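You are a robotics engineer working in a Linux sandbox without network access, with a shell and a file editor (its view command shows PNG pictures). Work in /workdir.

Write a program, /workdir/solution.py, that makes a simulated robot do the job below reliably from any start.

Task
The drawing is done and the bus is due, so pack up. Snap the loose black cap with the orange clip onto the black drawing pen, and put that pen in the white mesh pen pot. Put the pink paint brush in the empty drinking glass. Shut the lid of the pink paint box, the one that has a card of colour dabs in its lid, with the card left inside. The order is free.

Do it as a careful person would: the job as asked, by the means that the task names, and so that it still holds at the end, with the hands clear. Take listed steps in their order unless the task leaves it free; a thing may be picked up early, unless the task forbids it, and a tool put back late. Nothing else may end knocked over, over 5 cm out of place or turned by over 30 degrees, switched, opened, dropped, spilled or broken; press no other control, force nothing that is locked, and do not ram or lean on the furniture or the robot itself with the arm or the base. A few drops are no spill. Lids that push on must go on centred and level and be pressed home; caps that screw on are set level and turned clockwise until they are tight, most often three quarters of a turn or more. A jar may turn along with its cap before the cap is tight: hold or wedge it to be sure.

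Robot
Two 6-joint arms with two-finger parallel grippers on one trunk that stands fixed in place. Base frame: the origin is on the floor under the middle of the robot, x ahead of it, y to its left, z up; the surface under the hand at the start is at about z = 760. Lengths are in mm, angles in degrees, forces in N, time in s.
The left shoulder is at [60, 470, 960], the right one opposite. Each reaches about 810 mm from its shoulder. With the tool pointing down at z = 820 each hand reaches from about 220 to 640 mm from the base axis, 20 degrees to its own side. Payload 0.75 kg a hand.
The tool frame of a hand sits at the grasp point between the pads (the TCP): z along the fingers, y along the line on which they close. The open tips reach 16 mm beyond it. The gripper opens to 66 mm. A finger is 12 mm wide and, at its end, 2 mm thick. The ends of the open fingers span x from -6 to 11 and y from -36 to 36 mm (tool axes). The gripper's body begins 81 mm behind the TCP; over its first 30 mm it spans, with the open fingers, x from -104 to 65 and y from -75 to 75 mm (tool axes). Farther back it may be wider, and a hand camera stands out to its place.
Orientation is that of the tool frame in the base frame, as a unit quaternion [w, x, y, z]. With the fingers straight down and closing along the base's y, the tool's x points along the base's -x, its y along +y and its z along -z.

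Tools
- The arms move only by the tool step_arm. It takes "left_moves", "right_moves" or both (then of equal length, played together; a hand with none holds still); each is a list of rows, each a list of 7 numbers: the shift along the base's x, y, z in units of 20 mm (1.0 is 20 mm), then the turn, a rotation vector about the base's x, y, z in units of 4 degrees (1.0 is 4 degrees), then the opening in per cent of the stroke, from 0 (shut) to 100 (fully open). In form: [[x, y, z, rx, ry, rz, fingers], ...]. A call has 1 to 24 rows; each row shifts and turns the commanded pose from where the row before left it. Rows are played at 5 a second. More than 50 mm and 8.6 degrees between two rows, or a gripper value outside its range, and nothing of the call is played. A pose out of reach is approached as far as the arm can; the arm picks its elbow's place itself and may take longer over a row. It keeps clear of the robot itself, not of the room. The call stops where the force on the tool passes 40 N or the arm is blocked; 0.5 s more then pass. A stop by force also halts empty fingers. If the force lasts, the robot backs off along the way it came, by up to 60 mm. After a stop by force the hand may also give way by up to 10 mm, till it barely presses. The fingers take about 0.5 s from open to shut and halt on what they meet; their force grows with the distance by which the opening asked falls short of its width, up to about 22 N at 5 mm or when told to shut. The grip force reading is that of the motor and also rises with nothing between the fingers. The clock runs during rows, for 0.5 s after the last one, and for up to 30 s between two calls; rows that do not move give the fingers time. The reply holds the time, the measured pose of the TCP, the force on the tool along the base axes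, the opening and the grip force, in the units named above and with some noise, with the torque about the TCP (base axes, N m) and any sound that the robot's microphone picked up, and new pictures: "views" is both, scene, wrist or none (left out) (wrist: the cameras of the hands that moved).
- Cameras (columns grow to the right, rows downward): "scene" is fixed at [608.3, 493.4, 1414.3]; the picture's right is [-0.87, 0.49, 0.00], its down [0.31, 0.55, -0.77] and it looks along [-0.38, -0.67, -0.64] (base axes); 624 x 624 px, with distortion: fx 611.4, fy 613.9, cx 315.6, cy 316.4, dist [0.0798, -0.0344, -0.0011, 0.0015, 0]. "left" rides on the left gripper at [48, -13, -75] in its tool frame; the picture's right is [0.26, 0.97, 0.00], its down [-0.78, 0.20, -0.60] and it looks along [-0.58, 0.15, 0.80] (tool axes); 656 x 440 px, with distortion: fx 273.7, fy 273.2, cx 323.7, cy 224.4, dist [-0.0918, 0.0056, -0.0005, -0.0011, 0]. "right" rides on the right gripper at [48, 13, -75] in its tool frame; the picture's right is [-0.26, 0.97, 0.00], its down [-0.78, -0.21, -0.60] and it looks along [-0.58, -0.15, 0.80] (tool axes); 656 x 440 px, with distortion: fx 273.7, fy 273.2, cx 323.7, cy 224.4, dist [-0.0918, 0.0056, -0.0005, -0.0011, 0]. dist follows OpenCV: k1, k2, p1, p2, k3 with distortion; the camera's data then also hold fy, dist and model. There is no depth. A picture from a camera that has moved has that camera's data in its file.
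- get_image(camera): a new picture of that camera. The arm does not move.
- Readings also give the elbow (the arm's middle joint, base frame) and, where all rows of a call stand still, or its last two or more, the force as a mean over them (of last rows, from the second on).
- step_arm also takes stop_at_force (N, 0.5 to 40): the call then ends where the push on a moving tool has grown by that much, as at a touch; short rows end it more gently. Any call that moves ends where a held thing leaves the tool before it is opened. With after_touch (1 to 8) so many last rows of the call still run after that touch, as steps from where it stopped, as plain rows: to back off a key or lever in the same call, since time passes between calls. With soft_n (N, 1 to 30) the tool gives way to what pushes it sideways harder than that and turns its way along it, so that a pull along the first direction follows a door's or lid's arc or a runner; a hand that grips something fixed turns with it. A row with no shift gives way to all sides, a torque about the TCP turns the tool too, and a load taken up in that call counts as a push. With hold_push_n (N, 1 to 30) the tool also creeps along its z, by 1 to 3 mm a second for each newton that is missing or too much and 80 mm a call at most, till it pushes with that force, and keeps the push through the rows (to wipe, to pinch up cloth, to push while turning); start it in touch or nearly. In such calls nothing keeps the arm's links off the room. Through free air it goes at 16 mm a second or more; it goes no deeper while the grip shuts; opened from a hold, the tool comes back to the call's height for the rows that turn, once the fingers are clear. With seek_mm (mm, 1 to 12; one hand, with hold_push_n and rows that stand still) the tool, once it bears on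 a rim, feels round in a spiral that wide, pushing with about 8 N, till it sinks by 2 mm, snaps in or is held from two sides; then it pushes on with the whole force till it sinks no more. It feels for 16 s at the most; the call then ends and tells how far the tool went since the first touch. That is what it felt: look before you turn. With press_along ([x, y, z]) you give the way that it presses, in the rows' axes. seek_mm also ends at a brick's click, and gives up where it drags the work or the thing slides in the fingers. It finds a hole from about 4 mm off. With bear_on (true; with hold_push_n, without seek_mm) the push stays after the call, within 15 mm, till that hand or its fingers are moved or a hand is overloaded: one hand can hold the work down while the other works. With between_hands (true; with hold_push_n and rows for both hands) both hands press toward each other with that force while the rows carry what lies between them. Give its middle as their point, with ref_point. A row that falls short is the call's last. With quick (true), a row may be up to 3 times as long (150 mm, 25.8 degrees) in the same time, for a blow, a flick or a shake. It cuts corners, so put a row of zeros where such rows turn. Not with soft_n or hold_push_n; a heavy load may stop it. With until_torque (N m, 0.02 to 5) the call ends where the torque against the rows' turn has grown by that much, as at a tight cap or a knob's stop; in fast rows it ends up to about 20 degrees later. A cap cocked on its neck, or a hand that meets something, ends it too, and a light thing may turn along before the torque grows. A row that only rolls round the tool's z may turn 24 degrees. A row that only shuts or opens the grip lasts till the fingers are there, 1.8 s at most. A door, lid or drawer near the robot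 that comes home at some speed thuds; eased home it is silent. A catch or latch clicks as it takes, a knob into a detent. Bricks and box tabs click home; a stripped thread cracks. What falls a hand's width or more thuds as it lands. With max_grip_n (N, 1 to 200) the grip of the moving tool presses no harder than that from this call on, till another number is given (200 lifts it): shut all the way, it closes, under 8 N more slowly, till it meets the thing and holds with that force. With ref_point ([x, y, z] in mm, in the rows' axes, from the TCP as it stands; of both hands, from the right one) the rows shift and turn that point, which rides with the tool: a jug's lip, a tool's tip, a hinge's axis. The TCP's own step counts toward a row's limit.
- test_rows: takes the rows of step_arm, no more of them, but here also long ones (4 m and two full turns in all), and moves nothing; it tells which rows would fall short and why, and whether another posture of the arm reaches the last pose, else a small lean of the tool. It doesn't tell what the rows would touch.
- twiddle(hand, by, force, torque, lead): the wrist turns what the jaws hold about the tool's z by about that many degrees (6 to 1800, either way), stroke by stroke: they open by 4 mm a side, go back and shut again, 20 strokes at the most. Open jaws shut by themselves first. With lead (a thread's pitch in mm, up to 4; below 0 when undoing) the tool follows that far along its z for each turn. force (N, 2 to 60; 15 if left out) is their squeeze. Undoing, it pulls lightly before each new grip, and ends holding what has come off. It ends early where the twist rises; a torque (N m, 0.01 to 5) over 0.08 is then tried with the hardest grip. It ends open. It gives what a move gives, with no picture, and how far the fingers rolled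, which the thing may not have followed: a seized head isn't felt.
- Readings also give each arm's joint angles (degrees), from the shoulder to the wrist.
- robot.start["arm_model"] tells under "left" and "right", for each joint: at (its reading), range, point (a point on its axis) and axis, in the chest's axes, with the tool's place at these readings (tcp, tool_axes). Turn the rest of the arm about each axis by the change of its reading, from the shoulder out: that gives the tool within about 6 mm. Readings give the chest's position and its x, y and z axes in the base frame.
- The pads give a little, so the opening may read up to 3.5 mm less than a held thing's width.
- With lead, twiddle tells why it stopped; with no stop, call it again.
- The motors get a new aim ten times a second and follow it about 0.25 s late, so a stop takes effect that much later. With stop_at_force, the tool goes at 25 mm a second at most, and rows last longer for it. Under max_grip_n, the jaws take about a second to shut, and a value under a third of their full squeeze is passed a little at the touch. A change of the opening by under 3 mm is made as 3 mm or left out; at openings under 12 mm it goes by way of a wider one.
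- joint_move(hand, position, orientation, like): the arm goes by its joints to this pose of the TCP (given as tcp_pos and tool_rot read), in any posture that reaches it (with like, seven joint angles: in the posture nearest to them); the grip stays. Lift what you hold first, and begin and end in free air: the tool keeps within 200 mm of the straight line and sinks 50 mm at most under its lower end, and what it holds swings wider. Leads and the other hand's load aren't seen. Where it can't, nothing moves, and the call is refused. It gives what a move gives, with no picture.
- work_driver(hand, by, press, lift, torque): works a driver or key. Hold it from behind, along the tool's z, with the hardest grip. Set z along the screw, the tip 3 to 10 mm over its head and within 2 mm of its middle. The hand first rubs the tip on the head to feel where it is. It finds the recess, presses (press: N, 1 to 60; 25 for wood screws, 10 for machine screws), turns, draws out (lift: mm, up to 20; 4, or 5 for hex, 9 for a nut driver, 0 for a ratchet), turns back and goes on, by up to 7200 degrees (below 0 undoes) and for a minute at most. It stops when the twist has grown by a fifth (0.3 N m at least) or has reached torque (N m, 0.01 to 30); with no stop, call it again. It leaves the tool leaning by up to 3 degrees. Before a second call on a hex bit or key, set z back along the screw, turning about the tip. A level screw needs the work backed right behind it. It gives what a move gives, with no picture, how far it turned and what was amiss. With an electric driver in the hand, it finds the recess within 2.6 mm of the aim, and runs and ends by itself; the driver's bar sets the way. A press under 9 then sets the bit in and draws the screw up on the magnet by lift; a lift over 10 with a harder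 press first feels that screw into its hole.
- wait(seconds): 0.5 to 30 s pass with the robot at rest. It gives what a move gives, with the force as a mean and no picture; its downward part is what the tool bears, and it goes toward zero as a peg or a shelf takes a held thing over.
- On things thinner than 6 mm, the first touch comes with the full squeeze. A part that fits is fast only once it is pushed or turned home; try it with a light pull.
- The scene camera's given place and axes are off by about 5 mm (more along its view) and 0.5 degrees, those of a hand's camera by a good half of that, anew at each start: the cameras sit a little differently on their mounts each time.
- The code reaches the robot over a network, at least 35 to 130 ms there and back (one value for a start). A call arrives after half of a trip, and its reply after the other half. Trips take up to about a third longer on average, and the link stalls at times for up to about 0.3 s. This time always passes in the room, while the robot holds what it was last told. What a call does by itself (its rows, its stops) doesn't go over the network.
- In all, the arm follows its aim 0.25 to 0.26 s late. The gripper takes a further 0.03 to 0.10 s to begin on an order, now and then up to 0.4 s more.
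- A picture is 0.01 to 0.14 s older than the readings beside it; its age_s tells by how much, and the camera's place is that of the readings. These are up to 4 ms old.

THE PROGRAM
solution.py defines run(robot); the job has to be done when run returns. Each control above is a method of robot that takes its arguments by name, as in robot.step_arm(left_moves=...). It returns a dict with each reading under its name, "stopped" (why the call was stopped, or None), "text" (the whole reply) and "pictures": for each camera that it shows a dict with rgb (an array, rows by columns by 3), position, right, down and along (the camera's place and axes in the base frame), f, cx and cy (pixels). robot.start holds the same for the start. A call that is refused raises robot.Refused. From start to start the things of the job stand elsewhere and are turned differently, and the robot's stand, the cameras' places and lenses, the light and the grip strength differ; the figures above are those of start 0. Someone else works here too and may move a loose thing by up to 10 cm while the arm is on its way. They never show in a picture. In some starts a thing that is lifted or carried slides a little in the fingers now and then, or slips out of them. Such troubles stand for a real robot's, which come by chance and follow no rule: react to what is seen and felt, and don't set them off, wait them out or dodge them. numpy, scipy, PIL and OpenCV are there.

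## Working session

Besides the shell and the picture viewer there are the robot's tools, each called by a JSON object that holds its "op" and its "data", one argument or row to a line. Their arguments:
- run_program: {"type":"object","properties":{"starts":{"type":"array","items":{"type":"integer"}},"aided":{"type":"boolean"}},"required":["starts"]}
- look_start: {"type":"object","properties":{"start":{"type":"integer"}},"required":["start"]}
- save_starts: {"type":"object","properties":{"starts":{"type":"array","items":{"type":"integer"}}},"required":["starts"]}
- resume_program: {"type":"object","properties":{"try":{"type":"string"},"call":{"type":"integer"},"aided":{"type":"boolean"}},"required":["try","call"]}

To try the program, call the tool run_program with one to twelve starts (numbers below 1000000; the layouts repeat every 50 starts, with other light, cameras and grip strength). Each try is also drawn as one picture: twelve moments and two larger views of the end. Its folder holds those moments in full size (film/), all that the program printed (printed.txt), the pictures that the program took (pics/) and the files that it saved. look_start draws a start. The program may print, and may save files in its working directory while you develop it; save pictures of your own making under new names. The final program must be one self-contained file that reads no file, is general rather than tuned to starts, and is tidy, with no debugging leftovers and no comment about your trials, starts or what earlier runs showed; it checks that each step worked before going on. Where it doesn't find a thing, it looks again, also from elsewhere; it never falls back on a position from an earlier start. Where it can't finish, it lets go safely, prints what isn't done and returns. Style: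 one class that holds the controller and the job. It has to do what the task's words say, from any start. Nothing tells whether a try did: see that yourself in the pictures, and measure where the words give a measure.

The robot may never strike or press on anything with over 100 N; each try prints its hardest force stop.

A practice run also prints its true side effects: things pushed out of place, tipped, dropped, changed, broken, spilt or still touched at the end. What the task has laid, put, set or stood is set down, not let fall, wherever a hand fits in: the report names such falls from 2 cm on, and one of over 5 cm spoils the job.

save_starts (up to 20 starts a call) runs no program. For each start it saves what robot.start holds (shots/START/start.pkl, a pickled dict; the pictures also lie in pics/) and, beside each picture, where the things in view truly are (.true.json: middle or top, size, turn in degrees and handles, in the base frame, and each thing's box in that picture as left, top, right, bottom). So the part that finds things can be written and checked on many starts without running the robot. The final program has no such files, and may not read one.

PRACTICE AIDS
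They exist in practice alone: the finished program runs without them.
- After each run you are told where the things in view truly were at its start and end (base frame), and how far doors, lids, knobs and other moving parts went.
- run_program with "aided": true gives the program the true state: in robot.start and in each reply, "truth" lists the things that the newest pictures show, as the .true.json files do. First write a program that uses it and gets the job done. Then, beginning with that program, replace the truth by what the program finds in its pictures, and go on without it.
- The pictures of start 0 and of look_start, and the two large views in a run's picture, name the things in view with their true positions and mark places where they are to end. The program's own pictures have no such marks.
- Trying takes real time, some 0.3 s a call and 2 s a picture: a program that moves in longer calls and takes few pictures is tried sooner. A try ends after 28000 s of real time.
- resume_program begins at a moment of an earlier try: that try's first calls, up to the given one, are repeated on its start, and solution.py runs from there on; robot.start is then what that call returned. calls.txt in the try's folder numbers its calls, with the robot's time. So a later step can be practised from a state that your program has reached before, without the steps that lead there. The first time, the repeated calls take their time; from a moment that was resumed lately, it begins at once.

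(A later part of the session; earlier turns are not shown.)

```bash
cd /workdir/dev/parts; cat 00_head.py 10_arm.py 20_move.py
```

```text
"""Packs up after drawing: caps the pen and puts it in the pen pot, stands the
paint brush in the glass and shuts the paint box.

Lengths are in mm and angles in degrees, in the robot's base frame.
"""
import contextlib
import itertools
from types import SimpleNamespace as Record

import cv2
import numpy as np
from scipy.optimize import least_squares
from scipy.spatial.transform import Rotation

HANDS = ("left", "right")
X, Y, Z = np.eye(3)
TABLE = 760.0
PLATFORM = np.array([175.0, 700.0, 835.0])  # half sizes of the robot's own stand
VESSEL_ROOM = 105.0  # kept clear above the table until the pot and the glass are found
CLUTTER_HEIGHT = 250.0  # kept clear above the table on either side of the work

# Each joint's give (degrees per N m of weight) and friction (degrees, and per N m).
JOINT_GIVE = np.array([0, 0.183, 0.105, 0.49, 0.17, 0])
JOINT_FRICTION = np.array([0.15, 0.53, 0.42, 0.17, 0.22, 0.18])
JOINT_LOAD_FRICTION = np.array([0, 0.086, 0, 0, 0, 0])

# The gripper: full opening, how far the tips reach past the TCP, and spheres
# (x, y, z, radius in tool axes) round one finger (y from its pad) and the body.
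STROKE = 66.0
TIP = 16.0
FINGER = np.array([[2, 0, 10, 6], [2, 2, 0, 10], [1, 5, -16, 14], [0, 9, -34, 19],
                   [0, 14, -56, 25]], float)
BODY = np.array([[x, y, -95, 16] for x in (-12, 12) for y in (-62, -31, 0, 31, 62)]
                + [[48, -13, -77, 15], [48, 13, -77, 15], [-75, 0, -118, 37],
                   [-5, 0, -130, 42], [0, 0, -190, 44]], float)
PICK_OPENING = 24.0
RETREAT = 40.0
PAD = np.array([2.3, 0.0, 7.0])  # where a thing is best held
# A finger's outline as cameras see it: z, least and greatest x, and thickness.
FINGER_OUTLINE = ((TIP + 1.5, -5.5, 10.5, 6), (-25, -19, 20, 25), (-45, -26, 26, 42), (-70, -26, 26, 44))

# The paint box, in its own frame: origin on the table under the middle of the
# body, x towards the hinge.
BOX_HALF = np.array([60.0, 80.0])
BOX_HEIGHT = 22.0
LID_LENGTH = 121.0
LID_THICK = 12.0
PANS = np.array([[-24.7 + 20.6 * row, -61.8 + 18.55 * column, 19.0]
                 for row in range(4) for column in range(7)])
PAN_COLOURS = np.array([list(bytes.fromhex(colour)) for colour in """
    2a201d 312c2c 36241d 69692d 3d2a20 5d7c1f 974721
    2a3226 333790 4db678 2b8788 2d2737 2d6aac 2a616f
    42234a de321f ae351e 76201a 9d223c f43c2b e4282e
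    f09b42 ee7046 d8941e f1832d eccf37 f2b32d ebc488""".split()], float)
DABS = np.array([[-33.5 - 20.3 * row, -61.0 + 17.1 * column, 4.5]  # in the lid's frame
                 for row in range(4) for column in range(7)])

# The pot and the glass: outer size, the rim's circle and half width, and the floor's height and radius.
VESSELS = {"pot": Record(radius=41.0, height=98.0, rim=39.0, rim_height=95.0, band=2.5, floor=3.0,
                         foot=36.0),
           "glass": Record(radius=38.0, height=105.0, rim=35.0, rim_height=102.5, band=1.5, floor=10.0,
                           foot=25.0)}

# The slim things, each measured from one end: the pen from its nib, the cap from
# its mouth, the capped pen from the cap's top and the brush from the handle's tip.
# Each has radii along it, blunt ends, a mark (colour, from, to, off the axis) and
# the score from which a sighting of it counts.
TONE, GLINT, ORANGE, PINK, BLACK, SEEN = range(6)
RODS = {
    "pen": Record(length=127.0, radius=5.0, ends=[1], mark=(GLINT, 4, 8, 0), sure=0.27,
                  profile=([12, 20, 40, 126], [2.8, 4.3, 4.9, 4.9])),
    "cap": Record(length=37.0, radius=6.0, ends=[0, 1], mark=(ORANGE, 12, 29, 6.8), sure=0.25,
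                  profile=([1, 34], [5.8, 5.8])),
    "capped pen": Record(length=136.5, radius=5.5, ends=[0, 1], mark=(ORANGE, 8, 25, 6.8), sure=0.27,
                         profile=([3, 37, 38, 135], [5.8, 5.8, 4.7, 4.9])),
    "brush": Record(length=190.0, radius=3.8, ends=[0], mark=(PINK, 3, 141, 0), sure=0.45,
                    profile=([2, 120, 144, 180], [1.9, 4.0, 3.1, 2.4]))}
CAP_DEPTH = 27.5  # how far the nib goes into the cap

# The ways to hold each: how far along it, and the angle between it and the
# fingers, which is positive where its first end is on the camera's side.
GRASPS = {"pen": [((50, 54), (52, 72))],
          "cap": [((24, 25), (128, 165)), ((24, 25), (-128, -165))],
          "capped pen": [((112, 120), (112, 150)), ((112, 120), (-112, -150)),
                         ((16, 24), (30, 68)), ((16, 24), (-30, -68))],
          "brush": [((118, 130), (85, 120)), ((118, 130), (-85, -120))]}
# The same for a hand that takes a thing only to pass it on.
PASSING_GRASPS = {"pen": [((98, 108), (80, 125)), ((98, 108), (-80, -125))],
                  "capped pen": [((60, 76), (60, 120)), ((60, 76), (-60, -120))],
                  "brush": [((55, 70), (55, 100)), ((55, 70), (-55, -100))]}


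class Trouble(Exception):
    """A step did not work out."""


def unit(vector):
    return vector / np.linalg.norm(vector)


def turn(axis, angle):
    """The rotation by an angle about a unit axis."""
    x, y, z = axis
    cross = np.array([[0, -z, y], [z, 0, -x], [-y, x, 0]])
    angle = np.radians(angle)
    return np.eye(3) + np.sin(angle) * cross + (1 - np.cos(angle)) * cross @ cross


def rotation(vector):
    return Rotation.from_rotvec(vector, degrees=True).as_matrix()


def rotation_vector(matrix):
    return Rotation.from_matrix(matrix).as_rotvec(degrees=True)


def heading(angle):
    """The level unit vector that points so many degrees left of ahead."""
    return turn(Z, angle)[:, 0]


def bearing(vector):
    return np.degrees(np.arctan2(vector[1], vector[0]))


def angle_between(a, b):
    return np.degrees(np.arccos(np.clip(unit(a) @ unit(b), -1, 1)))


def frame(z, x):
    """Axes with this z and an x as near as can be to the one given."""
    z = unit(z)
    x = unit(x - z * (x @ z))
    return np.column_stack([x, np.cross(z, x), z])


def blur(image, sigma):
    return cv2.GaussianBlur(np.asarray(image, np.float32), (0, 0), sigma)


class PackUp:
    """The controller and the job."""

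    def __init__(self, robot):
        self.robot = robot
        self.state = robot.start
        self.random = np.random.default_rng(0)
        self.arm = {hand: self.describe_arm(hand) for hand in HANDS}
        for hand in HANDS:
            q = self.motor_joints(hand)
            self.arm[hand].aim = q + 0.75 * self.lead(hand, q, 0)
        self.box = None
        self.lane = None
        self.vessels = {}
        self.rods = {}  # the slim things that are on the table, as last seen
        self.homes = {}  # where each was taken from
        self.heard = ""

    # ------------------------------------------------------------ kinematics

    def describe_arm(self, hand):
        """An arm's dimensions and the state that its controller keeps."""
        model = self.state["arm_model"][hand]
        point = np.array(model["point"])
        upper = point[3] - point[1]
        picture = self.state["pictures"][hand]
        tcp, axes = self.read_pose(hand)
        return Record(
            side=np.sign(model["axis"][0][2]),
            shoulder=point[1] + self.state["chest position"],
            upper=np.linalg.norm(upper),
            crank=angle_between(upper, Z) - model["at"][1],
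            fore=np.linalg.norm(point[5] - point[3]),
            tool=np.linalg.norm(model["tcp"] - point[5]),
            limits=np.delete(np.array(model["range"]), 2, axis=0),
            lens=axes.T @ (picture["position"] - tcp),
            lens_axes=axes.T @ frame(picture["along"], picture["right"]),
            offset=np.zeros(6),     # true minus read joint angles
            stand=np.eye(3),        # how the arm's base is tilted
            mount=np.zeros(6),      # the camera's shift and turn on its mount
            aim=None,               # the commanded joint angles
            adrift=False,           # whether the robot has changed the command by itself
            way=np.zeros(6),        # the way each joint was last driven
            opening=STROKE,
            load=None,              # the slim thing that it holds, in tool axes
            passing=False)          # whether it holds that only to pass it on

    def chain(self, hand, q, stand=None):
        """Each joint's place and axis, then the TCP's place and axes."""
        arm = self.arm[hand]
        base = (arm.stand if stand is None else stand) @ turn(Z, arm.side * q[0])
        elbow = arm.shoulder + arm.upper * base @ turn(Y, q[1] + arm.crank)[:, 2]
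        fore = base @ turn(Y, q[1] + q[2]) @ turn(Z, arm.side * q[3])
        wrist = elbow + arm.fore * fore[:, 2]
        tool = fore @ turn(Y, q[4]) @ turn(Z, arm.side * q[5])
        places = np.array([arm.shoulder, arm.shoulder, elbow, wrist, wrist, wrist])
        axes = np.array([arm.side * base[:, 2], base[:, 1], base[:, 1], arm.side * fore[:, 2],
                         fore[:, 1], arm.side * tool[:, 2]])
        return places, axes, wrist + arm.tool * tool[:, 2], tool

    def forward(self, hand, q):
        return self.chain(hand, q)[2:]

    def nominal(self, hand, q):
        """The pose that the robot itself reckons for these joint readings."""
        return self.chain(hand, q, np.eye(3))[2:]

    def jacobian(self, hand, q):
        places, axes, tcp, _ = self.chain(hand, q)
        return np.vstack([np.radians(np.cross(axes, tcp - places)).T, axes.T])

    def inverse(self, hand, tcp, axes):
        """Joint angles for a pose, whether or not they are within the limits."""
        arm = self.arm[hand]
        wrist = (tcp - arm.tool * axes[:, 2] - arm.shoulder) @ arm.stand
        span = np.linalg.norm(wrist)
        inner = [np.degrees(np.arccos(np.clip((a * a + span * span - b * b) / (2 * a * span), -1, 1)))
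                 for a, b in ((arm.upper, arm.fore), (arm.fore, arm.upper))]
        slope = angle_between(wrist, Z)
        shoulder = slope - inner[0] - arm.crank
        rest = (arm.stand @ turn(Z, bearing(wrist)) @ turn(Y, slope + inner[1])).T @ axes
        return np.array([arm.side * bearing(wrist), shoulder, slope + inner[1] - shoulder,
                         arm.side * bearing(rest[:, 2]), angle_between(rest[:, 2], Z),
                         arm.side * bearing([-rest[2, 0], rest[2, 1]])])

    def joint_margin(self, hand, q):
        """Degrees left to the nearest limit, stretched elbow or straight wrist."""
        arm = self.arm[hand]
        low, high = arm.limits.T + [[4], [-4]]
        low[2] = arm.crank + 19
        low[4] = 14
        return min((q - low).min(), (high - q).min())

    def read_pose(self, hand):
        w, x, y, z = self.state[hand + "_tool_rot"]
        return np.array(self.state[hand + "_tcp_pos"]), Rotation.from_quat([x, y, z, w]).as_matrix()

    def motor_joints(self, hand):
        """The joint readings, refined by the finer reading of the tool's pose."""
        q = np.delete(self.state[hand + "_joint angles"], 2)
        tcp, axes = self.nominal(hand, q)
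        read_tcp, read_axes = self.read_pose(hand)
        weight = np.array([0.6, 0.6, 0.6, 1, 1, 1])
        miss = np.r_[read_tcp - tcp, rotation_vector(read_axes @ axes.T)]
        system = np.vstack([weight[:, None] * self.jacobian(hand, q), np.eye(6)])
        return q + np.linalg.lstsq(system, np.r_[weight * miss, np.zeros(6)], rcond=None)[0]

    def joints(self, hand):
        return self.motor_joints(hand) + self.arm[hand].offset

    def pose(self, hand):
        return self.forward(hand, self.joints(hand))

    def held(self, hand):
        """A hand's load as it lies in the base frame."""
        load = self.arm[hand].load
        tcp, axes = self.pose(hand)
        return Record(name=load.name, end=tcp + axes @ load.end, axes=axes @ load.axes)

    @staticmethod
    def as_load(rod, tcp, axes):
        """A slim thing in the axes of a tool that has shut on it, and so centred it."""
        local = axes.T @ rod.axes
        return Record(name=rod.name, end=axes.T @ (rod.end - tcp) * [1, 0, 1],
                      axes=frame(local[:, 2] * [1, 0, 1], local[:, 0]))

    @staticmethod
    def carrying(load, end, axis, closing):
        """The tool pose that has a load's end at a place and its axis and the fingers' closing along these."""
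        axes = frame(axis, closing) @ frame(load.axes[:, 2], Y).T
        return end - axes @ load.end, axes

    @staticmethod
    def middle(rod):
        return rod.end + rod.axes[:, 2] * RODS[rod.name].length / 2

    # ------------------------------------------------------------- clearance

    def hand_spheres(self, opening):
        """Spheres round the gripper, in tool axes; the fingers' come first."""
        finger = FINGER + [0, opening / 2, 0, 0]
        return np.vstack([finger, finger * [1, -1, 1, 1], BODY])

    @staticmethod
    def rod_spheres(rod):
        kind = RODS[rod.name]
        along = np.linspace(kind.radius, kind.length - kind.radius, 16)[:, None]
        return np.c_[rod.end + along * rod.axes[:, 2], np.full(16, kind.radius)]

    def spheres(self, hand, q, opening=None, loaded=True):
        """Spheres round the gripper, the forearm and what the hand holds."""
        arm = self.arm[hand]
        places, _, tcp, axes = self.chain(hand, q)
        local = self.hand_spheres(arm.opening if opening is None else opening)
        if loaded and arm.load:
            local = np.vstack([local, self.rod_spheres(arm.load)])
        forearm = places[2] + np.linspace(0, 0.8, 5)[:, None] * (places[3] - places[2])
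        return np.vstack([np.c_[tcp + local[:, :3] @ axes.T, local[:, 3]],
                          np.c_[forearm, np.full(5, 40)]])

    def room_gap(self, spheres, ignore=()):
        """Each sphere's distance from the nearest thing that stands on the table."""
        points = spheres[:, :3]
        gaps = [points[:, 2] - TABLE - VESSEL_ROOM] if len(self.vessels) < len(VESSELS) else []

        def block(local, half):
            outside = np.abs(local) - half
            return np.linalg.norm(np.maximum(outside, 0), axis=1) + np.minimum(outside.max(1), 0)

        for name, vessel in self.vessels.items():
            if name not in ignore:
                local = np.c_[np.linalg.norm(points[:, :2] - vessel.place[:2], axis=1), points[:, 2] - TABLE]
                gaps.append(block(local, [vessel.radius, vessel.height]))
        for name, rod in self.rods.items():
            if name not in ignore:
                along = np.clip((points - rod.end) @ rod.axes[:, 2], 0, RODS[name].length)
                gaps.append(np.linalg.norm(points - rod.end - along[:, None] * rod.axes[:, 2], axis=1)
                            - RODS[name].radius)
        gaps.append(block(points, PLATFORM))
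        if self.lane:
            for wall, side in ((self.lane.left, 1), (self.lane.right, -1)):
                middle = [self.lane.front + 1000, wall + 1000 * side, TABLE]
                gaps.append(block(points - middle, [1000, 1000, CLUTTER_HEIGHT]))
        if self.box and "box" not in ignore:
            local = (points - self.box.place) @ turn(Z, self.box.yaw)
< truncated lines 326-338 >
...hand, q, opening)
        gap = self.room_gap(own, ignore).min()
        bulky = own[2 * len(FINGER):][own[2 * len(FINGER):, 3] > 10]
        gap = min(gap, (bulky[:, 2] - bulky[:, 3]).min() - TABLE - 22)
        if "arm" not in ignore:
            other = self.other(hand)
            gap = min(gap, self.sphere_gap(own, self.spheres(other, self.arm[other].aim)))
        return gap

    @staticmethod
    def sphere_gap(a, b):
        apart = np.linalg.norm(a[:, None, :3] - b[None, :, :3], axis=2)
        return (apart - a[:, None, 3] - b[None, :, 3]).min()

    @staticmethod
    def other(hand):
        return HANDS[1 - HANDS.index(hand)]

    @staticmethod
    def lid_frame(box, angle):
        """The hinge's middle and the lid's axes: it runs along -x, z is its outside."""
        axes = turn(Z, box.yaw)
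        return box.place + axes @ [BOX_HALF[0], 0, BOX_HEIGHT], axes @ turn(Y, angle)

    # ---------------------------------------------------------------- motion

    def slack(self, hand, q):
        """How far each joint sags under its command, and how far friction lets it trail."""
        places, axes, _, tool = self.chain(hand, q)
        weights = np.array([0.0181 * (places[2] - places[0]), 0.0131 * (places[3] - places[2]), tool[:, 2]])
        borne = np.array([weights[first:].sum(0) for first in (0, 0, 1, 2, 2, 2)])
        torque = (axes * np.cross(borne, Z)).sum(1)
        return -JOINT_GIVE * torque, JOINT_FRICTION + JOINT_LOAD_FRICTION * abs(torque)

    def lead(self, hand, q, way):
        """How far the command must be ahead of joints that slide this way (1, -1 or 0 for at rest)."""
        sag, trail = self.slack(hand, q)
        return way * trail - sag

    def neutral(self, hand):
        """The command under which an arm's joints neither pull nor push."""
        q = self.motor_joints(hand)
        return q + self.lead(hand, q, 0)

    def command(self, hand, aims, **options):
        """Sends rows that take the commanded joint angles through this list."""
        arm = self.arm[hand]
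        poses = [self.nominal(hand, q) for q in [arm.aim, *aims]]
        rows = np.array([[*((tcp - tcp0) / 20), *(rotation_vector(axes @ axes0.T) / 4), 100 * arm.opening / STROKE]
                         for (tcp0, axes0), (tcp, axes) in zip(poses, poses[1:])]).tolist()
        arm.aim = aims[-1]
        for first in range(0, len(rows), 24):
            self.state = self.robot.step_arm(**{hand + "_moves": rows[first:first + 24]}, **options)
            self.heard += " ".join(line for line in self.state["text"].splitlines() if "heard" in line)
            halted = self.state["stopped"] or "out of reach" in self.state["text"]
            if halted or "hold_push_n" in options:
                arm.aim, arm.way, arm.adrift = self.neutral(hand), np.zeros(6), True
                self.arm[self.other(hand)].adrift |= bool(halted)
            self.check_loads()
            if halted:
                return False
        return True

    def check_loads(self):
        for hand, arm in self.arm.items():
            if arm.load and self.state[hand + "_grip_width"] < 2:
                lost, arm.load = self.held(hand), None
                axes = frame(heading(bearing(lost.axes[:, 2])), Z)
                below = np.r_[self.middle(lost)[:2], TABLE + RODS[lost.name].radius]
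                self.rods[lost.name] = Record(name=lost.name, axes=axes, score=0,
                                              end=below - axes[:, 2] * RODS[lost.name].length / 2)
                raise Trouble("the %s slipped out of the %s hand" % (lost.name, hand))

    def follow(self, hand, path, **options):
        """Drives an arm along a list of true joint angles, making up for sag and friction.

        A joint that only goes on a little keeps the lead that it has.
        """
        arm = self.arm[hand]
        if arm.adrift:
            self.relax(hand)
        last = first = self.joints(hand)
        kept = arm.aim - (last - arm.offset) - self.lead(hand, last, arm.way)
        aims = [arm.aim]
        for q in path:
            way = np.where(abs(q - last) > 0.02, np.sign(q - last), arm.way)
            kept *= (way == arm.way) & (abs(q - first) < 0.6)
            arm.way, last = way, q
            goal = q - arm.offset + self.lead(hand, q, way) + kept
            aims += list(np.linspace(aims[-1], goal, self.row_count(hand, aims[-1], goal, 45, 8) + 1)[1:])
        return self.command(hand, aims[1:], **options)

    def row_count(self, hand, start, end, shift, twist):
        """How many rows of at most this shift and twist lie between two postures."""
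        (tcp0, axes0), (tcp, axes) = self.forward(hand, start), self.forward(hand, end)
        return int(np.ceil(max(np.linalg.norm(tcp - tcp0) / shift,
                               np.linalg.norm(rotation_vector(axes @ axes0.T)) / twist, 1e-6)))

    def sweep(self, hand, start, end):
        """An eased path in joint space. A stretched elbow goes slowly, since its
        friction would else read as a blow on the tool."""
        marks = np.linspace(start, end, 9)
        pace = []
        for a, b in zip(marks, marks[1:]):
            elbow_step = np.interp(min(a[2], b[2]), [30, 70], [1.2, 7])
            pace.append(max(self.row_count(hand, a, b, 3, 0.65) / 10, abs(b[2] - a[2]) / elbow_step))
        count = int(sum(pace)) + 3
        speed = np.minimum(np.minimum(np.arange(count), np.arange(count)[::-1]) + 1, 3)
        parts = np.interp(np.cumsum(speed) / speed.sum(), np.cumsum([0, *pace]) / sum(pace), np.linspace(0, 1, 9))
        return list(start + parts[:, None] * (end - start))

    def line(self, hand, start, end, step=10.0):
        """Joint angles along the straight line between two poses; None if out of reach."""
        shift, twist = end[0] - start[0], rotation_vector(end[1] @ start[1].T)
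        count = int(max(np.linalg.norm(shift) / step, np.linalg.norm(twist) / 4)) + 1
        path = np.array([self.inverse(hand, start[0] + part * shift, rotation(part * twist) @ start[1])
                         for part in np.linspace(0, 1, count + 1)])
        if abs(np.diff(path, axis=0)).max() > 25 or min(self.joint_margin(hand, q) for q in path[1:]) < -3:
            return None
        return list(path[1:])

    def settle(self, hand, goal, tolerance=1.0, point=TIP * Z):
        """Nudges an arm until a point of its tool is where these joint angles would put it.

        The big joints move in jerks, so they are left alone once they are
        near, and the wrist takes up the rest across the fingers.
        """
        tcp, axes = self.forward(hand, goal)
        weight = np.zeros((6, 6))
        weight[:3, :3] = np.diag([1, 1, 0.4]) @ axes.T
        weight[:3, 3:] = weight[:3, :3] @ np.radians(np.cross(np.eye(3), axes @ point)).T
        weight[3:, 3:] = 0.3 * np.eye(3)
        tries = np.zeros(6)
        for _ in range(5):
            q = self.joints(hand)
            now, now_axes = self.forward(hand, q)
            miss = weight @ np.r_[tcp - now, rotation_vector(axes @ now_axes.T)]
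            if np.linalg.norm(miss) < tolerance:
                return
            jacobian = weight @ self.jacobian(hand, q)
            best = None
            for big in ([], [0], [1], [2], [0, 1], [0, 2], [1, 2], [0, 1, 2]):
                used = big + [3, 4, 5]
                step = np.zeros(6)
                step[used] = np.linalg.lstsq(jacobian[:, used], miss, rcond=None)[0]
                back = step * self.arm[hand].way < 0
                cost = np.linalg.norm(miss - jacobian @ step) + (0.15 + 0.25 * back)[big].sum()
                if best is None or cost < best[0]:
                    best = cost, step
            step = 0.85 * best[1] * (abs(best[1]) > 0.05)
            if not self.follow(hand, [q + step * (1 + 0.6 * tries)]):
                return
            stuck = abs(self.joints(hand) - q) < 0.3 * abs(step)
            tries = stuck * np.minimum(tries + 1, 2)

    def glide(self, hand, tcp, axes=None, step=10.0, tolerance=None, **options):
        """Moves the tool in a straight line."""
        start = self.pose(hand)
        path = self.line(hand, start, (tcp, start[1] if axes is None else axes), step)
        if path is None:
            raise Trouble("a straight move is out of reach")
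        done = self.follow(hand, path, **options)
        if done and tolerance:
            self.settle(hand, path[-1], tolerance)
        return done

    def route(self, hand, goal):
        """A clear way to these joint angles, on which a load stays above the table; None if there is none."""
        start = self.joints(hand)

        def gap(q):
            spheres = self.spheres(hand, q)
            gaps = [self.clearance(hand, q), (spheres[:, 2] - spheres[:, 3]).min() - TABLE - 10]
            if self.arm[hand].load:
                gaps.append(self.forward(hand, q)[0][0] - self.lane.front + 45)
            return min(gaps)

        def raised(q, lift):
            tcp, axes = self.forward(hand, q)
            back = unit((self.arm[hand].shoulder - tcp) * [1, 1, 0])
            return self.inverse(hand, tcp + lift * (Z + 0.4 * back), axes)

        def scattered():
            return raised((start + goal) / 2, self.random.uniform(0, 200)) + self.random.normal(0, 15, 6)

        ends = np.array([start, goal])
        end_gaps = np.array([gap(start), gap(goal)]) - 2
        routes = [[]] + [[raised(start, up), raised(goal, down)]
                         for up, down in ((0, 50), (50, 0), (30, 80), (80, 30), (90, 90), (160, 160), (240, 240))]
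        routes += [[scattered()] for _ in range(40)]
        routes += [[raised(start, 50), scattered(), raised(goal, 50)] for _ in range(60)]
        for wanted in (22, 8):
            for marks in routes:
                if all(self.joint_margin(hand, q) > 0 for q in marks):
                    marks = [start, *marks, goal]
                    path = [q for a, b in zip(marks, marks[1:]) for q in self.sweep(hand, a, b)]
                    # Near a tight start or goal, less room has to do.
                    if all(gap(q) >= min(wanted, *(end_gaps + 0.3 * abs(ends - q).max(1))) for q in path):
                        return path
        return None

    def travel(self, hand, goal, tolerance=None):
        """Takes an arm to these joint angles. A stop on the way may be mere friction, so it tries again."""
        for _ in range(3):
            path = self.route(hand, goal)
            if not path:
                raise Trouble("no clear way for the %s arm" % hand)
            if self.follow(hand, path):
                return self.settle(hand, goal, tolerance) if tolerance else None
        raise Trouble("the %s arm was stopped on its way" % hand)

    def press(self, hand, force):
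        """Leans on what the tool touches with about this force, without pushing it sideways."""
        arm = self.arm[hand]
        q = self.joints(hand)
        torque = np.degrees(force @ self.jacobian(hand, q)[:3]) / 1000
        arm.way = np.clip(torque, -1, 1)
        goal = q - arm.offset + self.lead(hand, q, arm.way) + 0.65 * JOINT_GIVE * torque
        return self.command(hand, np.linspace(arm.aim, goal, self.row_count(hand, arm.aim, goal, 3, 3) + 1)[1:])

    def relax(self, hand):
        """Takes the strain off an arm. A command that is adrift is given anew as a whole pose."""
        arm = self.arm[hand]
        goal, arm.way = self.neutral(hand), np.zeros(6)
        if arm.adrift:
            tcp, axes = self.nominal(hand, goal)
            with contextlib.suppress(self.robot.Refused):
                self.state = self.robot.joint_move(
                    hand=hand, position=tcp.tolist(), like=list(self.state[hand + "_joint angles"]),
                    orientation=np.roll(Rotation.from_matrix(axes).as_quat(), 1).tolist())
                arm.aim, arm.adrift = goal, bool(self.state["stopped"])
        else:
            self.command(hand, np.linspace(arm.aim, goal, self.row_count(hand, arm.aim, goal, 20, 6) + 1)[1:])

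    def grip(self, hand, opening, **options):
        """Sets the fingers; gives the width that they come to."""
        arm = self.arm[hand]
        arm.opening = opening
        self.command(hand, [arm.aim], **options)
        return self.state[hand + "_grip_width"]

    def park(self, hand):
        arm = self.arm[hand]
        place = arm.shoulder + [190, 150 * arm.side, 150]
        q = self.inverse(hand, place, frame(-Z, -heading(35 * arm.side)))
        if abs(q - self.joints(hand)).max() > 5:
            self.travel(hand, q)

    def make_way(self, hand, point):
        """Takes a hand away from where the other is to work; a load stays low over the table."""
        if not self.arm[hand].load:
            return self.park(hand)
        tcp, axes = self.pose(hand)

        def rate(x, y, z, yaw):
            place = np.array([x, y, z])
            plan = self.ease(hand, [(place, turn(Z, yaw) @ axes)], needed=20)
            if plan:
                apart = np.linalg.norm(self.spheres(hand, plan.postures[0])[:, :2] - point[:2], axis=1).min()
                plan.score += min(apart, 190) / 2 - z / 10 - np.linalg.norm(place - tcp) / 30 - abs(yaw) / 10
            return plan

        sideways = sorted(point[1] - self.arm[hand].side * np.array([80, 330]))
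        plan = self.best_of(rate, [self.lane.front, sideways[0], TABLE + 50, -60],
                            [self.lane.front + 130, sideways[1], TABLE + 280, 60], 500)
        if plan:
            self.travel(hand, plan.postures[0])

    # -------------------------------------------------------------- planning

    def best_of(self, rate, low, high, count=1200):
        """A random search for the values to which rate() gives the plan of the highest score."""
        low, high = np.array([low, high], float)
        best = None
        for index in range(3 * count):
            values = self.random.uniform(low, high)
            if best and index > 0.6 * count:
                values = np.clip(best.values + 0.2 * (values - (low + high) / 2), low, high)
            plan = rate(*values)
            if plan and (not best or plan.score > best.score):
                best, plan.values = plan, values
            if best and index > count and (index - count) % (count // 3) == 0:
                break
        return best

    def ease(self, hand, poses, opening=None, ignore=(), needed=3):
        """A plan for a run of tool poses, scored by how far it keeps from limits and things; None if too near."""
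        postures = [self.inverse(hand, *pose) for pose in poses]
        margin = min(self.joint_margin(hand, q) for q in postures)
        if margin < 4 or abs(np.diff(postures, axis=0)).max(initial=0) > 50:
            return None
        gap = min(self.clearance(hand, q, opening, ignore) for q in postures)
        if gap < needed:
            return None
        return Record(hand=hand, poses=poses, postures=postures, score=min(margin, 22) + min(gap, 18))
```

```bash
cd /workdir/dev/parts; sed -n 183,203p 10_arm.py; cat 30_cam.py 40_box.py
```

```text
                gaps.append(block(points - middle, [1000, 1000, CLUTTER_HEIGHT]))
        if self.box and "box" not in ignore:
            local = (points - self.box.place) @ turn(Z, self.box.yaw)
            gaps.append(block(local, [*BOX_HALF, BOX_HEIGHT]))
            hinge, axes = self.lid_frame(self.box, self.box.lid)
            half = np.array([LID_LENGTH / 2, BOX_HALF[1], LID_THICK / 2])
            gaps.append(block((points - hinge) @ axes - half * [-1, 0, 1], half))
        return np.min(gaps, axis=0) - spheres[:, 3]

    def clearance(self, hand, q, opening=None, ignore=()):
        """The least distance from an arm to the things, the table and the other arm.

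        The fingers and their load may come down to the table; the rest stays
        above whatever low clutter lies on it.
        """
        own = self.spheres(hand, q, opening)
        gap = self.room_gap(own, ignore).min()
        bulky = own[2 * len(FINGER):][own[2 * len(FINGER):, 3] > 10]
        gap = min(gap, (bulky[:, 2] - bulky[:, 3]).min() - TABLE - 22)
        if "arm" not in ignore:
            other = self.other(hand)
    # --------------------------------------------------------------- cameras

    def look(self, hand, shown=None):
        """A new picture of a hand's camera, with the camera's place and the picture's features."""
        self.state = self.robot.wait(seconds=0.5)
        self.check_loads()
        picture = self.robot.get_image(camera=hand)["pictures"][hand]
        view = Record(camera=hand, q=self.motor_joints(hand), rgb=picture["rgb"].astype(np.float32),
                      focal=np.array([picture["f"], picture["fy"]]),
                      middle=np.array([picture["cx"], picture["cy"]]),
                      dist=np.array(picture["dist"], float))
        view.place, view.axes = self.hand_camera(hand, view.q)
        view.maps = self.features(view.rgb, self.free_sight(view, shown))
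        return view

    def hand_camera(self, hand, reading):
        """Place and axes of a hand's camera at these joint readings."""
        arm = self.arm[hand]
        tcp, axes = self.forward(hand, reading + arm.offset)
        return (tcp + axes @ (arm.lens + arm.lens_axes @ arm.mount[:3]),
                axes @ arm.lens_axes @ rotation(arm.mount[3:]))

    def vantages(self, hand, target, distances, count, accept):
        """Postures, as unlike each other as can be, from which a hand's camera has a free sight of a point."""
        arm = self.arm[hand]
        outward = bearing(target - arm.shoulder)
        other = self.spheres(self.other(hand), self.joints(self.other(hand)), loaded=False)
        postures = []
        for _ in range(6000):
            yaw, pitch, roll, spin = self.random.uniform([-45, -15, -40, -110], [45, 75, 40, 110])
            axes = turn(Z, outward + yaw) @ turn(X, roll) @ turn(Y, 180 - pitch) @ turn(Z, spin)
            aside = [-0.16, self.random.uniform(-0.6, 0.6), 1] if arm.load else [-0.35, -0.13 * arm.side, 1]
            sight = axes @ unit(np.array(aside))
            if not accept(sight):
                continue
            distance = self.random.uniform(*distances)
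            q = self.inverse(hand, target - sight * distance - axes @ arm.lens, axes)
            if abs(q[3]) > 130 or self.joint_margin(hand, q) < 10:
                continue
            line = np.c_[target - np.linspace(25, distance - 30, 16)[:, None] * sight, np.zeros(16)]
            own = self.spheres(hand, q)[len(FINGER) * 2 + len(BODY):]
            if (self.clearance(hand, q, None if arm.load else STROKE) > 25 and self.sphere_gap(line, own) > 8
                    and self.sphere_gap(line, other) > 3 and (not self.rods or self.room_gap(line, RODS).min() > 1)):
                postures.append(q)
                if len(postures) == 14 * count:
                    break
        if not postures:
            return []
        scaled = np.array(postures) * [2, 1.5, 1, 1, 1.5, 0.6]
        chosen = [np.abs(postures - self.joints(hand)).max(1).argmin()]
        while len(chosen) < min(count, len(postures)):
            chosen.append(np.linalg.norm(scaled[:, None] - scaled[chosen], axis=2).min(1).argmax())
        return sorted((postures[i] for i in chosen), key=lambda q: abs(q[5] - postures[chosen[0]][5]))

    def look_at(self, hand, target, distances, count, accept=lambda sight: sight[2] < -0.6, shown=None):
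        """Pictures of a point from several sides."""
        views = []
        for q in self.vantages(hand, target, distances, count, accept):
            if not self.route(hand, q):
                continue
            self.travel(hand, q)
            if not self.arm[hand].load and self.arm[hand].opening < STROKE:
                self.grip(hand, STROKE)
            views.append(self.look(hand, shown))
        return views

    @staticmethod
    def project(view, points, camera=None):
        """Pixels of points; those behind or far beside the camera go off the picture."""
        place, axes = camera or (view.place, view.axes)
        local = (points - place) @ axes
        depth = local[..., 2]
        x, y = (local[..., i] / np.maximum(depth, 1e-3) for i in (0, 1))
        square = x * x + y * y
        k1, k2, p1, p2, k3 = view.dist
        radial = 1 + square * (k1 + square * (k2 + square * k3))
        bent = np.stack([x * radial + 2 * p1 * x * y + p2 * (square + 2 * x * x),
                         y * radial + p1 * (square + 2 * y * y) + 2 * p2 * x * y], axis=-1)
        return np.where(((depth > 1) & (square < 4.5))[..., None], bent * view.focal + view.middle, -1e4)

    @staticmethod
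    def rays(view, pixels):
        matrix = np.array([[view.focal[0], 0, view.middle[0]], [0, view.focal[1], view.middle[1]], [0, 0, 1]])
        flat = cv2.undistortPointsIter(np.asarray(pixels, float).reshape(-1, 1, 2), matrix, view.dist,
                                       None, None, (cv2.TERM_CRITERIA_COUNT, 20, 0))[:, 0]
        rays = np.c_[flat, np.ones(len(flat))] @ view.axes.T
        return rays / np.linalg.norm(rays, axis=1, keepdims=True)

    def unproject(self, view, pixels, height):
        """The points at this height that the pixels show."""
        rays = self.rays(view, pixels)
        return view.place + rays * (height - view.place[2]) / rays[:, 2:]

    def free_sight(self, view, shown=None):
        """1 where a view is not blocked by the arms or their loads, bar the load of the hand shown."""
        mask = np.ones(view.rgb.shape[:2], np.float32)
        circle = np.exp(2j * np.pi * np.arange(12) / 12)[:, None]

        def cover(points):
            pixels = self.project(view, points)
            if (pixels[:, 0] > -5e3).any():
                cv2.fillConvexPoly(mask, cv2.convexHull(pixels[pixels[:, 0] > -5e3].astype(np.int32)), 0)

        for hand in HANDS:
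            tcp, axes = self.pose(hand)
            half = self.state[hand + "_grip_width"] / 2
            corners = np.array([[x, half + y, z] for z, low, high, outer in FINGER_OUTLINE
                                for x in (low, high) for y in (-2, outer)])
            edges = np.vstack([np.linspace(a, b, 8) for a, b in itertools.combinations(corners, 2)])
            for side in (-1, 1):
                cover(tcp + (edges * [1, side, 1]) @ axes.T)
            spheres = self.spheres(hand, self.joints(hand), loaded=False)[2 * len(FINGER):] * (hand != view.camera)
            if self.arm[hand].load and hand != shown:
                spheres = np.vstack([spheres, self.rod_spheres(self.held(hand)) + [0, 0, 0, 3]])
            for sphere in spheres[spheres[:, 3] > 0]:
                across = frame(sphere[:3] - view.place, view.axes[:, 0])
                cover(sphere[:3] + 1.2 * sphere[3] * (circle.real * across[:, 0] + circle.imag * across[:, 1]))
        return mask

    @staticmethod
    def features(rgb, mask):
        """Maps of what the things are told by, in the order of TONE to SEEN."""
        smooth = blur(rgb, 0.6) + 15
        red, green, blue = np.log(smooth).transpose(2, 0, 1)
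        tone = np.log(smooth.mean(2))
        ground = cv2.morphologyEx(tone, cv2.MORPH_OPEN, np.ones((9, 9), np.uint8))
        glint = (tone - ground - 0.25) / 0.9 * (ground < 4.7) - 2 * abs(red - blue - blur(red - blue, 6))
        orange = np.minimum(red - green, green - blue) / 0.3 - 1
        pink = np.minimum(red - green, 2 * (blue - green) + 0.4) / 0.4 - 0.7
        black = np.minimum((5.15 - np.maximum(red, blue)) / 0.4, 2 - abs(red - blue) / 0.35)
        return np.dstack([tone, *np.clip([glint, orange, pink, black], 0, 1), mask]).astype(np.float32)

    def sample(self, view, image, points):
        """An image's values where these points lie; zero off the picture."""
        pixels = self.project(view, points).astype(np.float32)
        values = cv2.remap(image, pixels.reshape(len(pixels), -1, 2), None, cv2.INTER_LINEAR)
        return values.reshape(pixels.shape[:-1] + image.shape[2:])

    @staticmethod
    def level_grid(low, high, height, step):
        """Points of a level rectangle: rows run along x, columns along y."""
        x, y = np.meshgrid(np.arange(low[0], high[0], step), np.arange(low[1], high[1], step), indexing="ij")
        return np.stack([x, y, np.full_like(x, height)], axis=-1)

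    # ------------------------------------------- the paint box and calibration

    def pan_template(self, yaw, step):
        """The tray of pans from above, as level_grid would show it, and its mask."""
        reach = 84.0
        local = self.level_grid([-reach] * 2, [reach + step / 2] * 2, 0.0, step / 2)[..., :2]
        local = local @ turn(Z, yaw)[:2, :2] + PANS.mean(0)[:2]
        offset = np.abs(local[:, :, None] - PANS[:, :2]) - [8.5, 7.5]
        nearest = offset.max(-1).argmin(-1)
        outside = offset.max(-1).min(-1)
        image = np.where((outside < 0)[..., None], PAN_COLOURS[nearest], 225)
        return blur(image, 1.2)[::2, ::2], (outside < 6)[::2, ::2].astype(np.float32)

    def pan_candidates(self, view, low, high, yaws):
        """Poses at which a view shows a tray of paint pans, the best first."""
        step = 3.0
        grid = self.level_grid(low, high, TABLE + PANS[0, 2], step / 2)
        image = blur(self.sample(view, view.rgb, grid), 1.2)[::2, ::2]
        grid = grid[::2, ::2]
        image -= blur(image.mean(2), 5)[..., None]
        found = []
        for yaw in yaws:
            template, mask = self.pan_template(yaw, step)
            template -= (blur(template.mean(2) * mask, 5) / (blur(mask, 5) + 1e-6))[..., None]
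            template = (template - template[mask > 0].mean(0)) * mask[..., None]
            energy = cv2.matchTemplate((image ** 2).sum(2), mask, cv2.TM_CCORR) + 300 * mask.sum()
            score = cv2.matchTemplate(image, template, cv2.TM_CCORR) / np.sqrt(energy * (template ** 2).sum())
            for _ in range(2):
                row, column = np.unravel_index(score.argmax(), score.shape)
                middle = grid[row + len(mask) // 2, column + len(mask) // 2]
                found.append(Record(score=score[row, column], yaw=yaw, lid=0.0,
                                    place=middle - turn(Z, yaw) @ PANS.mean(0)))
                score[max(row - 25, 0):row + 25, max(column - 25, 0):column + 25] = -1
        best = []
        for box in sorted(found, key=lambda box: -box.score):
            if box.score > 0.3 and all(np.linalg.norm(box.place - kept.place) > 100 for kept in best):
                best.append(box)
        return best

    def pan_pixels(self, view, box):
        """Which pans a view shows and where, from a rough pose of the box in it."""
        darkest = blur(view.rgb.min(2), 0.6)
        tray = cv2.morphologyEx(darkest, cv2.MORPH_CLOSE, np.ones((41, 41), np.uint8))
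        _, _, stats, centres = cv2.connectedComponentsWithStats(
            (darkest < 0.6 * tray).astype(np.uint8), connectivity=4)
        pans = box.place + PANS @ turn(Z, box.yaw).T
        camera = view.place, view.axes
        for tolerance in (0.45, 0.3, 0.15, 0.08):
            pixels = self.project(view, pans, camera)
            spans = np.stack([self.project(view, pans + turn(Z, box.yaw) @ side, camera) - pixels
                              for side in (17 * X, 15 * Y)], axis=-1)
            area = np.abs(np.linalg.det(spans)) + 1e-6
            apart = np.linalg.norm(pixels[:, None] - centres, axis=2)
            apart[np.abs(np.log(stats[:, 4] / area[:, None])) > 0.4] = np.inf
            good = apart.min(1) < tolerance * np.sqrt(area)
            if good.sum() < 12:
                return None
            seen = centres[apart.argmin(1)[good]]

            def moved(change):
                twist = rotation(change[3:])
                return box.place + twist @ (view.place - box.place) + change[:3], twist @ view.axes

            change = least_squares(lambda change: (self.project(view, pans[good], moved(change)) - seen).ravel(),
                                   np.zeros(6), loss="soft_l1").x
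            camera = moved(change)
        return Record(view=view, pans=PANS[good], pixels=seen, camera=camera)

    def sight_pans(self, view):
        """The pans as a view shows them, near where the box was last seen."""
        box = self.box
        yaws = box.yaw + np.arange(-9, 10, 3)
        for rough in self.pan_candidates(view, box.place - 150, box.place + 150, yaws)[:1]:
            return self.pan_pixels(view, rough)
        return None

    def lid_opening(self, view, box, camera=None):
        """The angle at which a view shows the card of dabs in a box's lid, and how clearly."""
        paint = blur(view.rgb.max(2) - view.rgb.min(2) + (255 - view.rgb.min(2)) / 2, 0.7)
        seen = Record(**{**vars(view), **dict(zip(("place", "axes"), camera or ()))})
        best = 0.0, 0.0
        for angle in np.arange(40, 186, 1.5):
            hinge, axes = self.lid_frame(box, angle)
            dabs, between = (self.sample(seen, paint, hinge + (DABS + shift) @ axes.T)
                             for shift in ([0, 0, 0], [10, 8.5, 0]))
            if (seen.place - hinge) @ axes[:, 2] < 0:
                best = max(best, (np.median((dabs - between) * (between > 0)), angle))
        return best[::-1]

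    def find_box(self):
        """Looks from above for a tray of pans with a card of dabs in its lid."""
        for ahead, side, tilt in itertools.product((250, 300), (170, -170, 330, -330), (8, 25)):
            hand = HANDS[side < 0]
            self.park(self.other(hand))
            self.travel(hand, self.inverse(hand, np.array([ahead, side, 1070.0]), turn(Y, -tilt) @ frame(-Z, -X)))
            view = self.look(hand)
            for box in self.pan_candidates(view, [200, side - 400], [800, side + 400], np.arange(-180, 180, 6))[:3]:
                sighting = self.pan_pixels(view, box)
                if sighting:
                    box.lid, contrast = self.lid_opening(view, box, sighting.camera)
                    if contrast > 25:
                        self.box = box
                        return self.mark_lane()
        raise Trouble("the paint box with the card of dabs was not found")

    def mark_lane(self):
        """The stretch of table beside the box to which the arms keep when they are low."""
        x, y, _ = self.box.place
        self.lane = Record(front=x - 60, left=y + 210, right=y - 640)

    def fit_calibration(self, sightings):
        """Fits the arms' errors and the box's pose to the pans seen; gives each sighting's miss."""
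        spread = np.r_[np.tile([2, 0.7, 0.7, 3, 3, 3, 2, 2, 7, 0.3, 0.3, 0.3, 0.5, 0.5], 2), 100, 100, 20]
        place, yaw = self.box.place, self.box.yaw

        def misses(values):
            for arm, own in zip(self.arm.values(), values[:28].reshape(2, 14)):
                arm.offset, arm.mount, arm.stand = own[:6], own[6:12], rotation([*own[12:], 0])
            self.box.place, self.box.yaw = place + [*values[28:30], 0], yaw + values[30]
            return [self.project(each.view, self.box.place + each.pans @ turn(Z, self.box.yaw).T,
                                 self.hand_camera(each.view.camera, each.view.q)) - each.pixels
                    for each in sightings]

        def residuals(values):
            # A shift of the whole grid in a picture is mostly play in the joints.
            parts = [np.r_[(miss - miss.mean(0)).ravel() / 0.25, miss.mean(0) / 0.4] for miss in misses(values)]
            return np.r_[np.concatenate(parts), values / spread]

        values = least_squares(residuals, np.zeros(31), x_scale=spread).x
        return np.array([np.sqrt((miss ** 2).sum(1).mean()) for miss in misses(values)])

    def calibrate(self):
        """Finds where the hands and their cameras truly are, with the pans as the target."""
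        sightings = []
        for hand in HANDS:
            self.park(self.other(hand))
            axes = turn(Z, self.box.yaw)
            views = self.look_at(hand, self.box.place + axes @ PANS.mean(0), (190, 320), 9,
                                 lambda sight: sight[2] < -0.6 and sight @ axes[:, 0] > -0.15)
            sightings += filter(None, map(self.sight_pans, views))
        while min(sum(each.view.camera == hand for each in sightings) for hand in HANDS) >= 6:
            errors = self.fit_calibration(sightings)
            if errors.max() < 2:
                for each in sightings:
                    each.view.place, each.view.axes = self.hand_camera(each.view.camera, each.view.q)
                self.box.lid = max((self.lid_opening(each.view, self.box) for each in sightings),
                                   key=lambda found: found[1])[0]
                self.mark_lane()
                return sightings, errors
            sightings.pop(errors.argmax())
        raise Trouble("too few good views of the paint pans")

    def survey(self):
        """Pictures that cover the table where the hands may work."""
        views = []
        for hand in HANDS[::-1]:
            self.make_way(self.other(hand), self.box.place - 200 * Y)
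            for y in np.arange(self.lane.right + 130, self.lane.left - 150, 140):
                for x in self.lane.front + np.array([30, 190]):
                    if (y > 50) == (hand == "left"):
                        views += self.look_at(hand, np.array([x, y, TABLE]), (250, 300), 1,
                                              lambda sight: sight[2] < -0.85)
        return views
```

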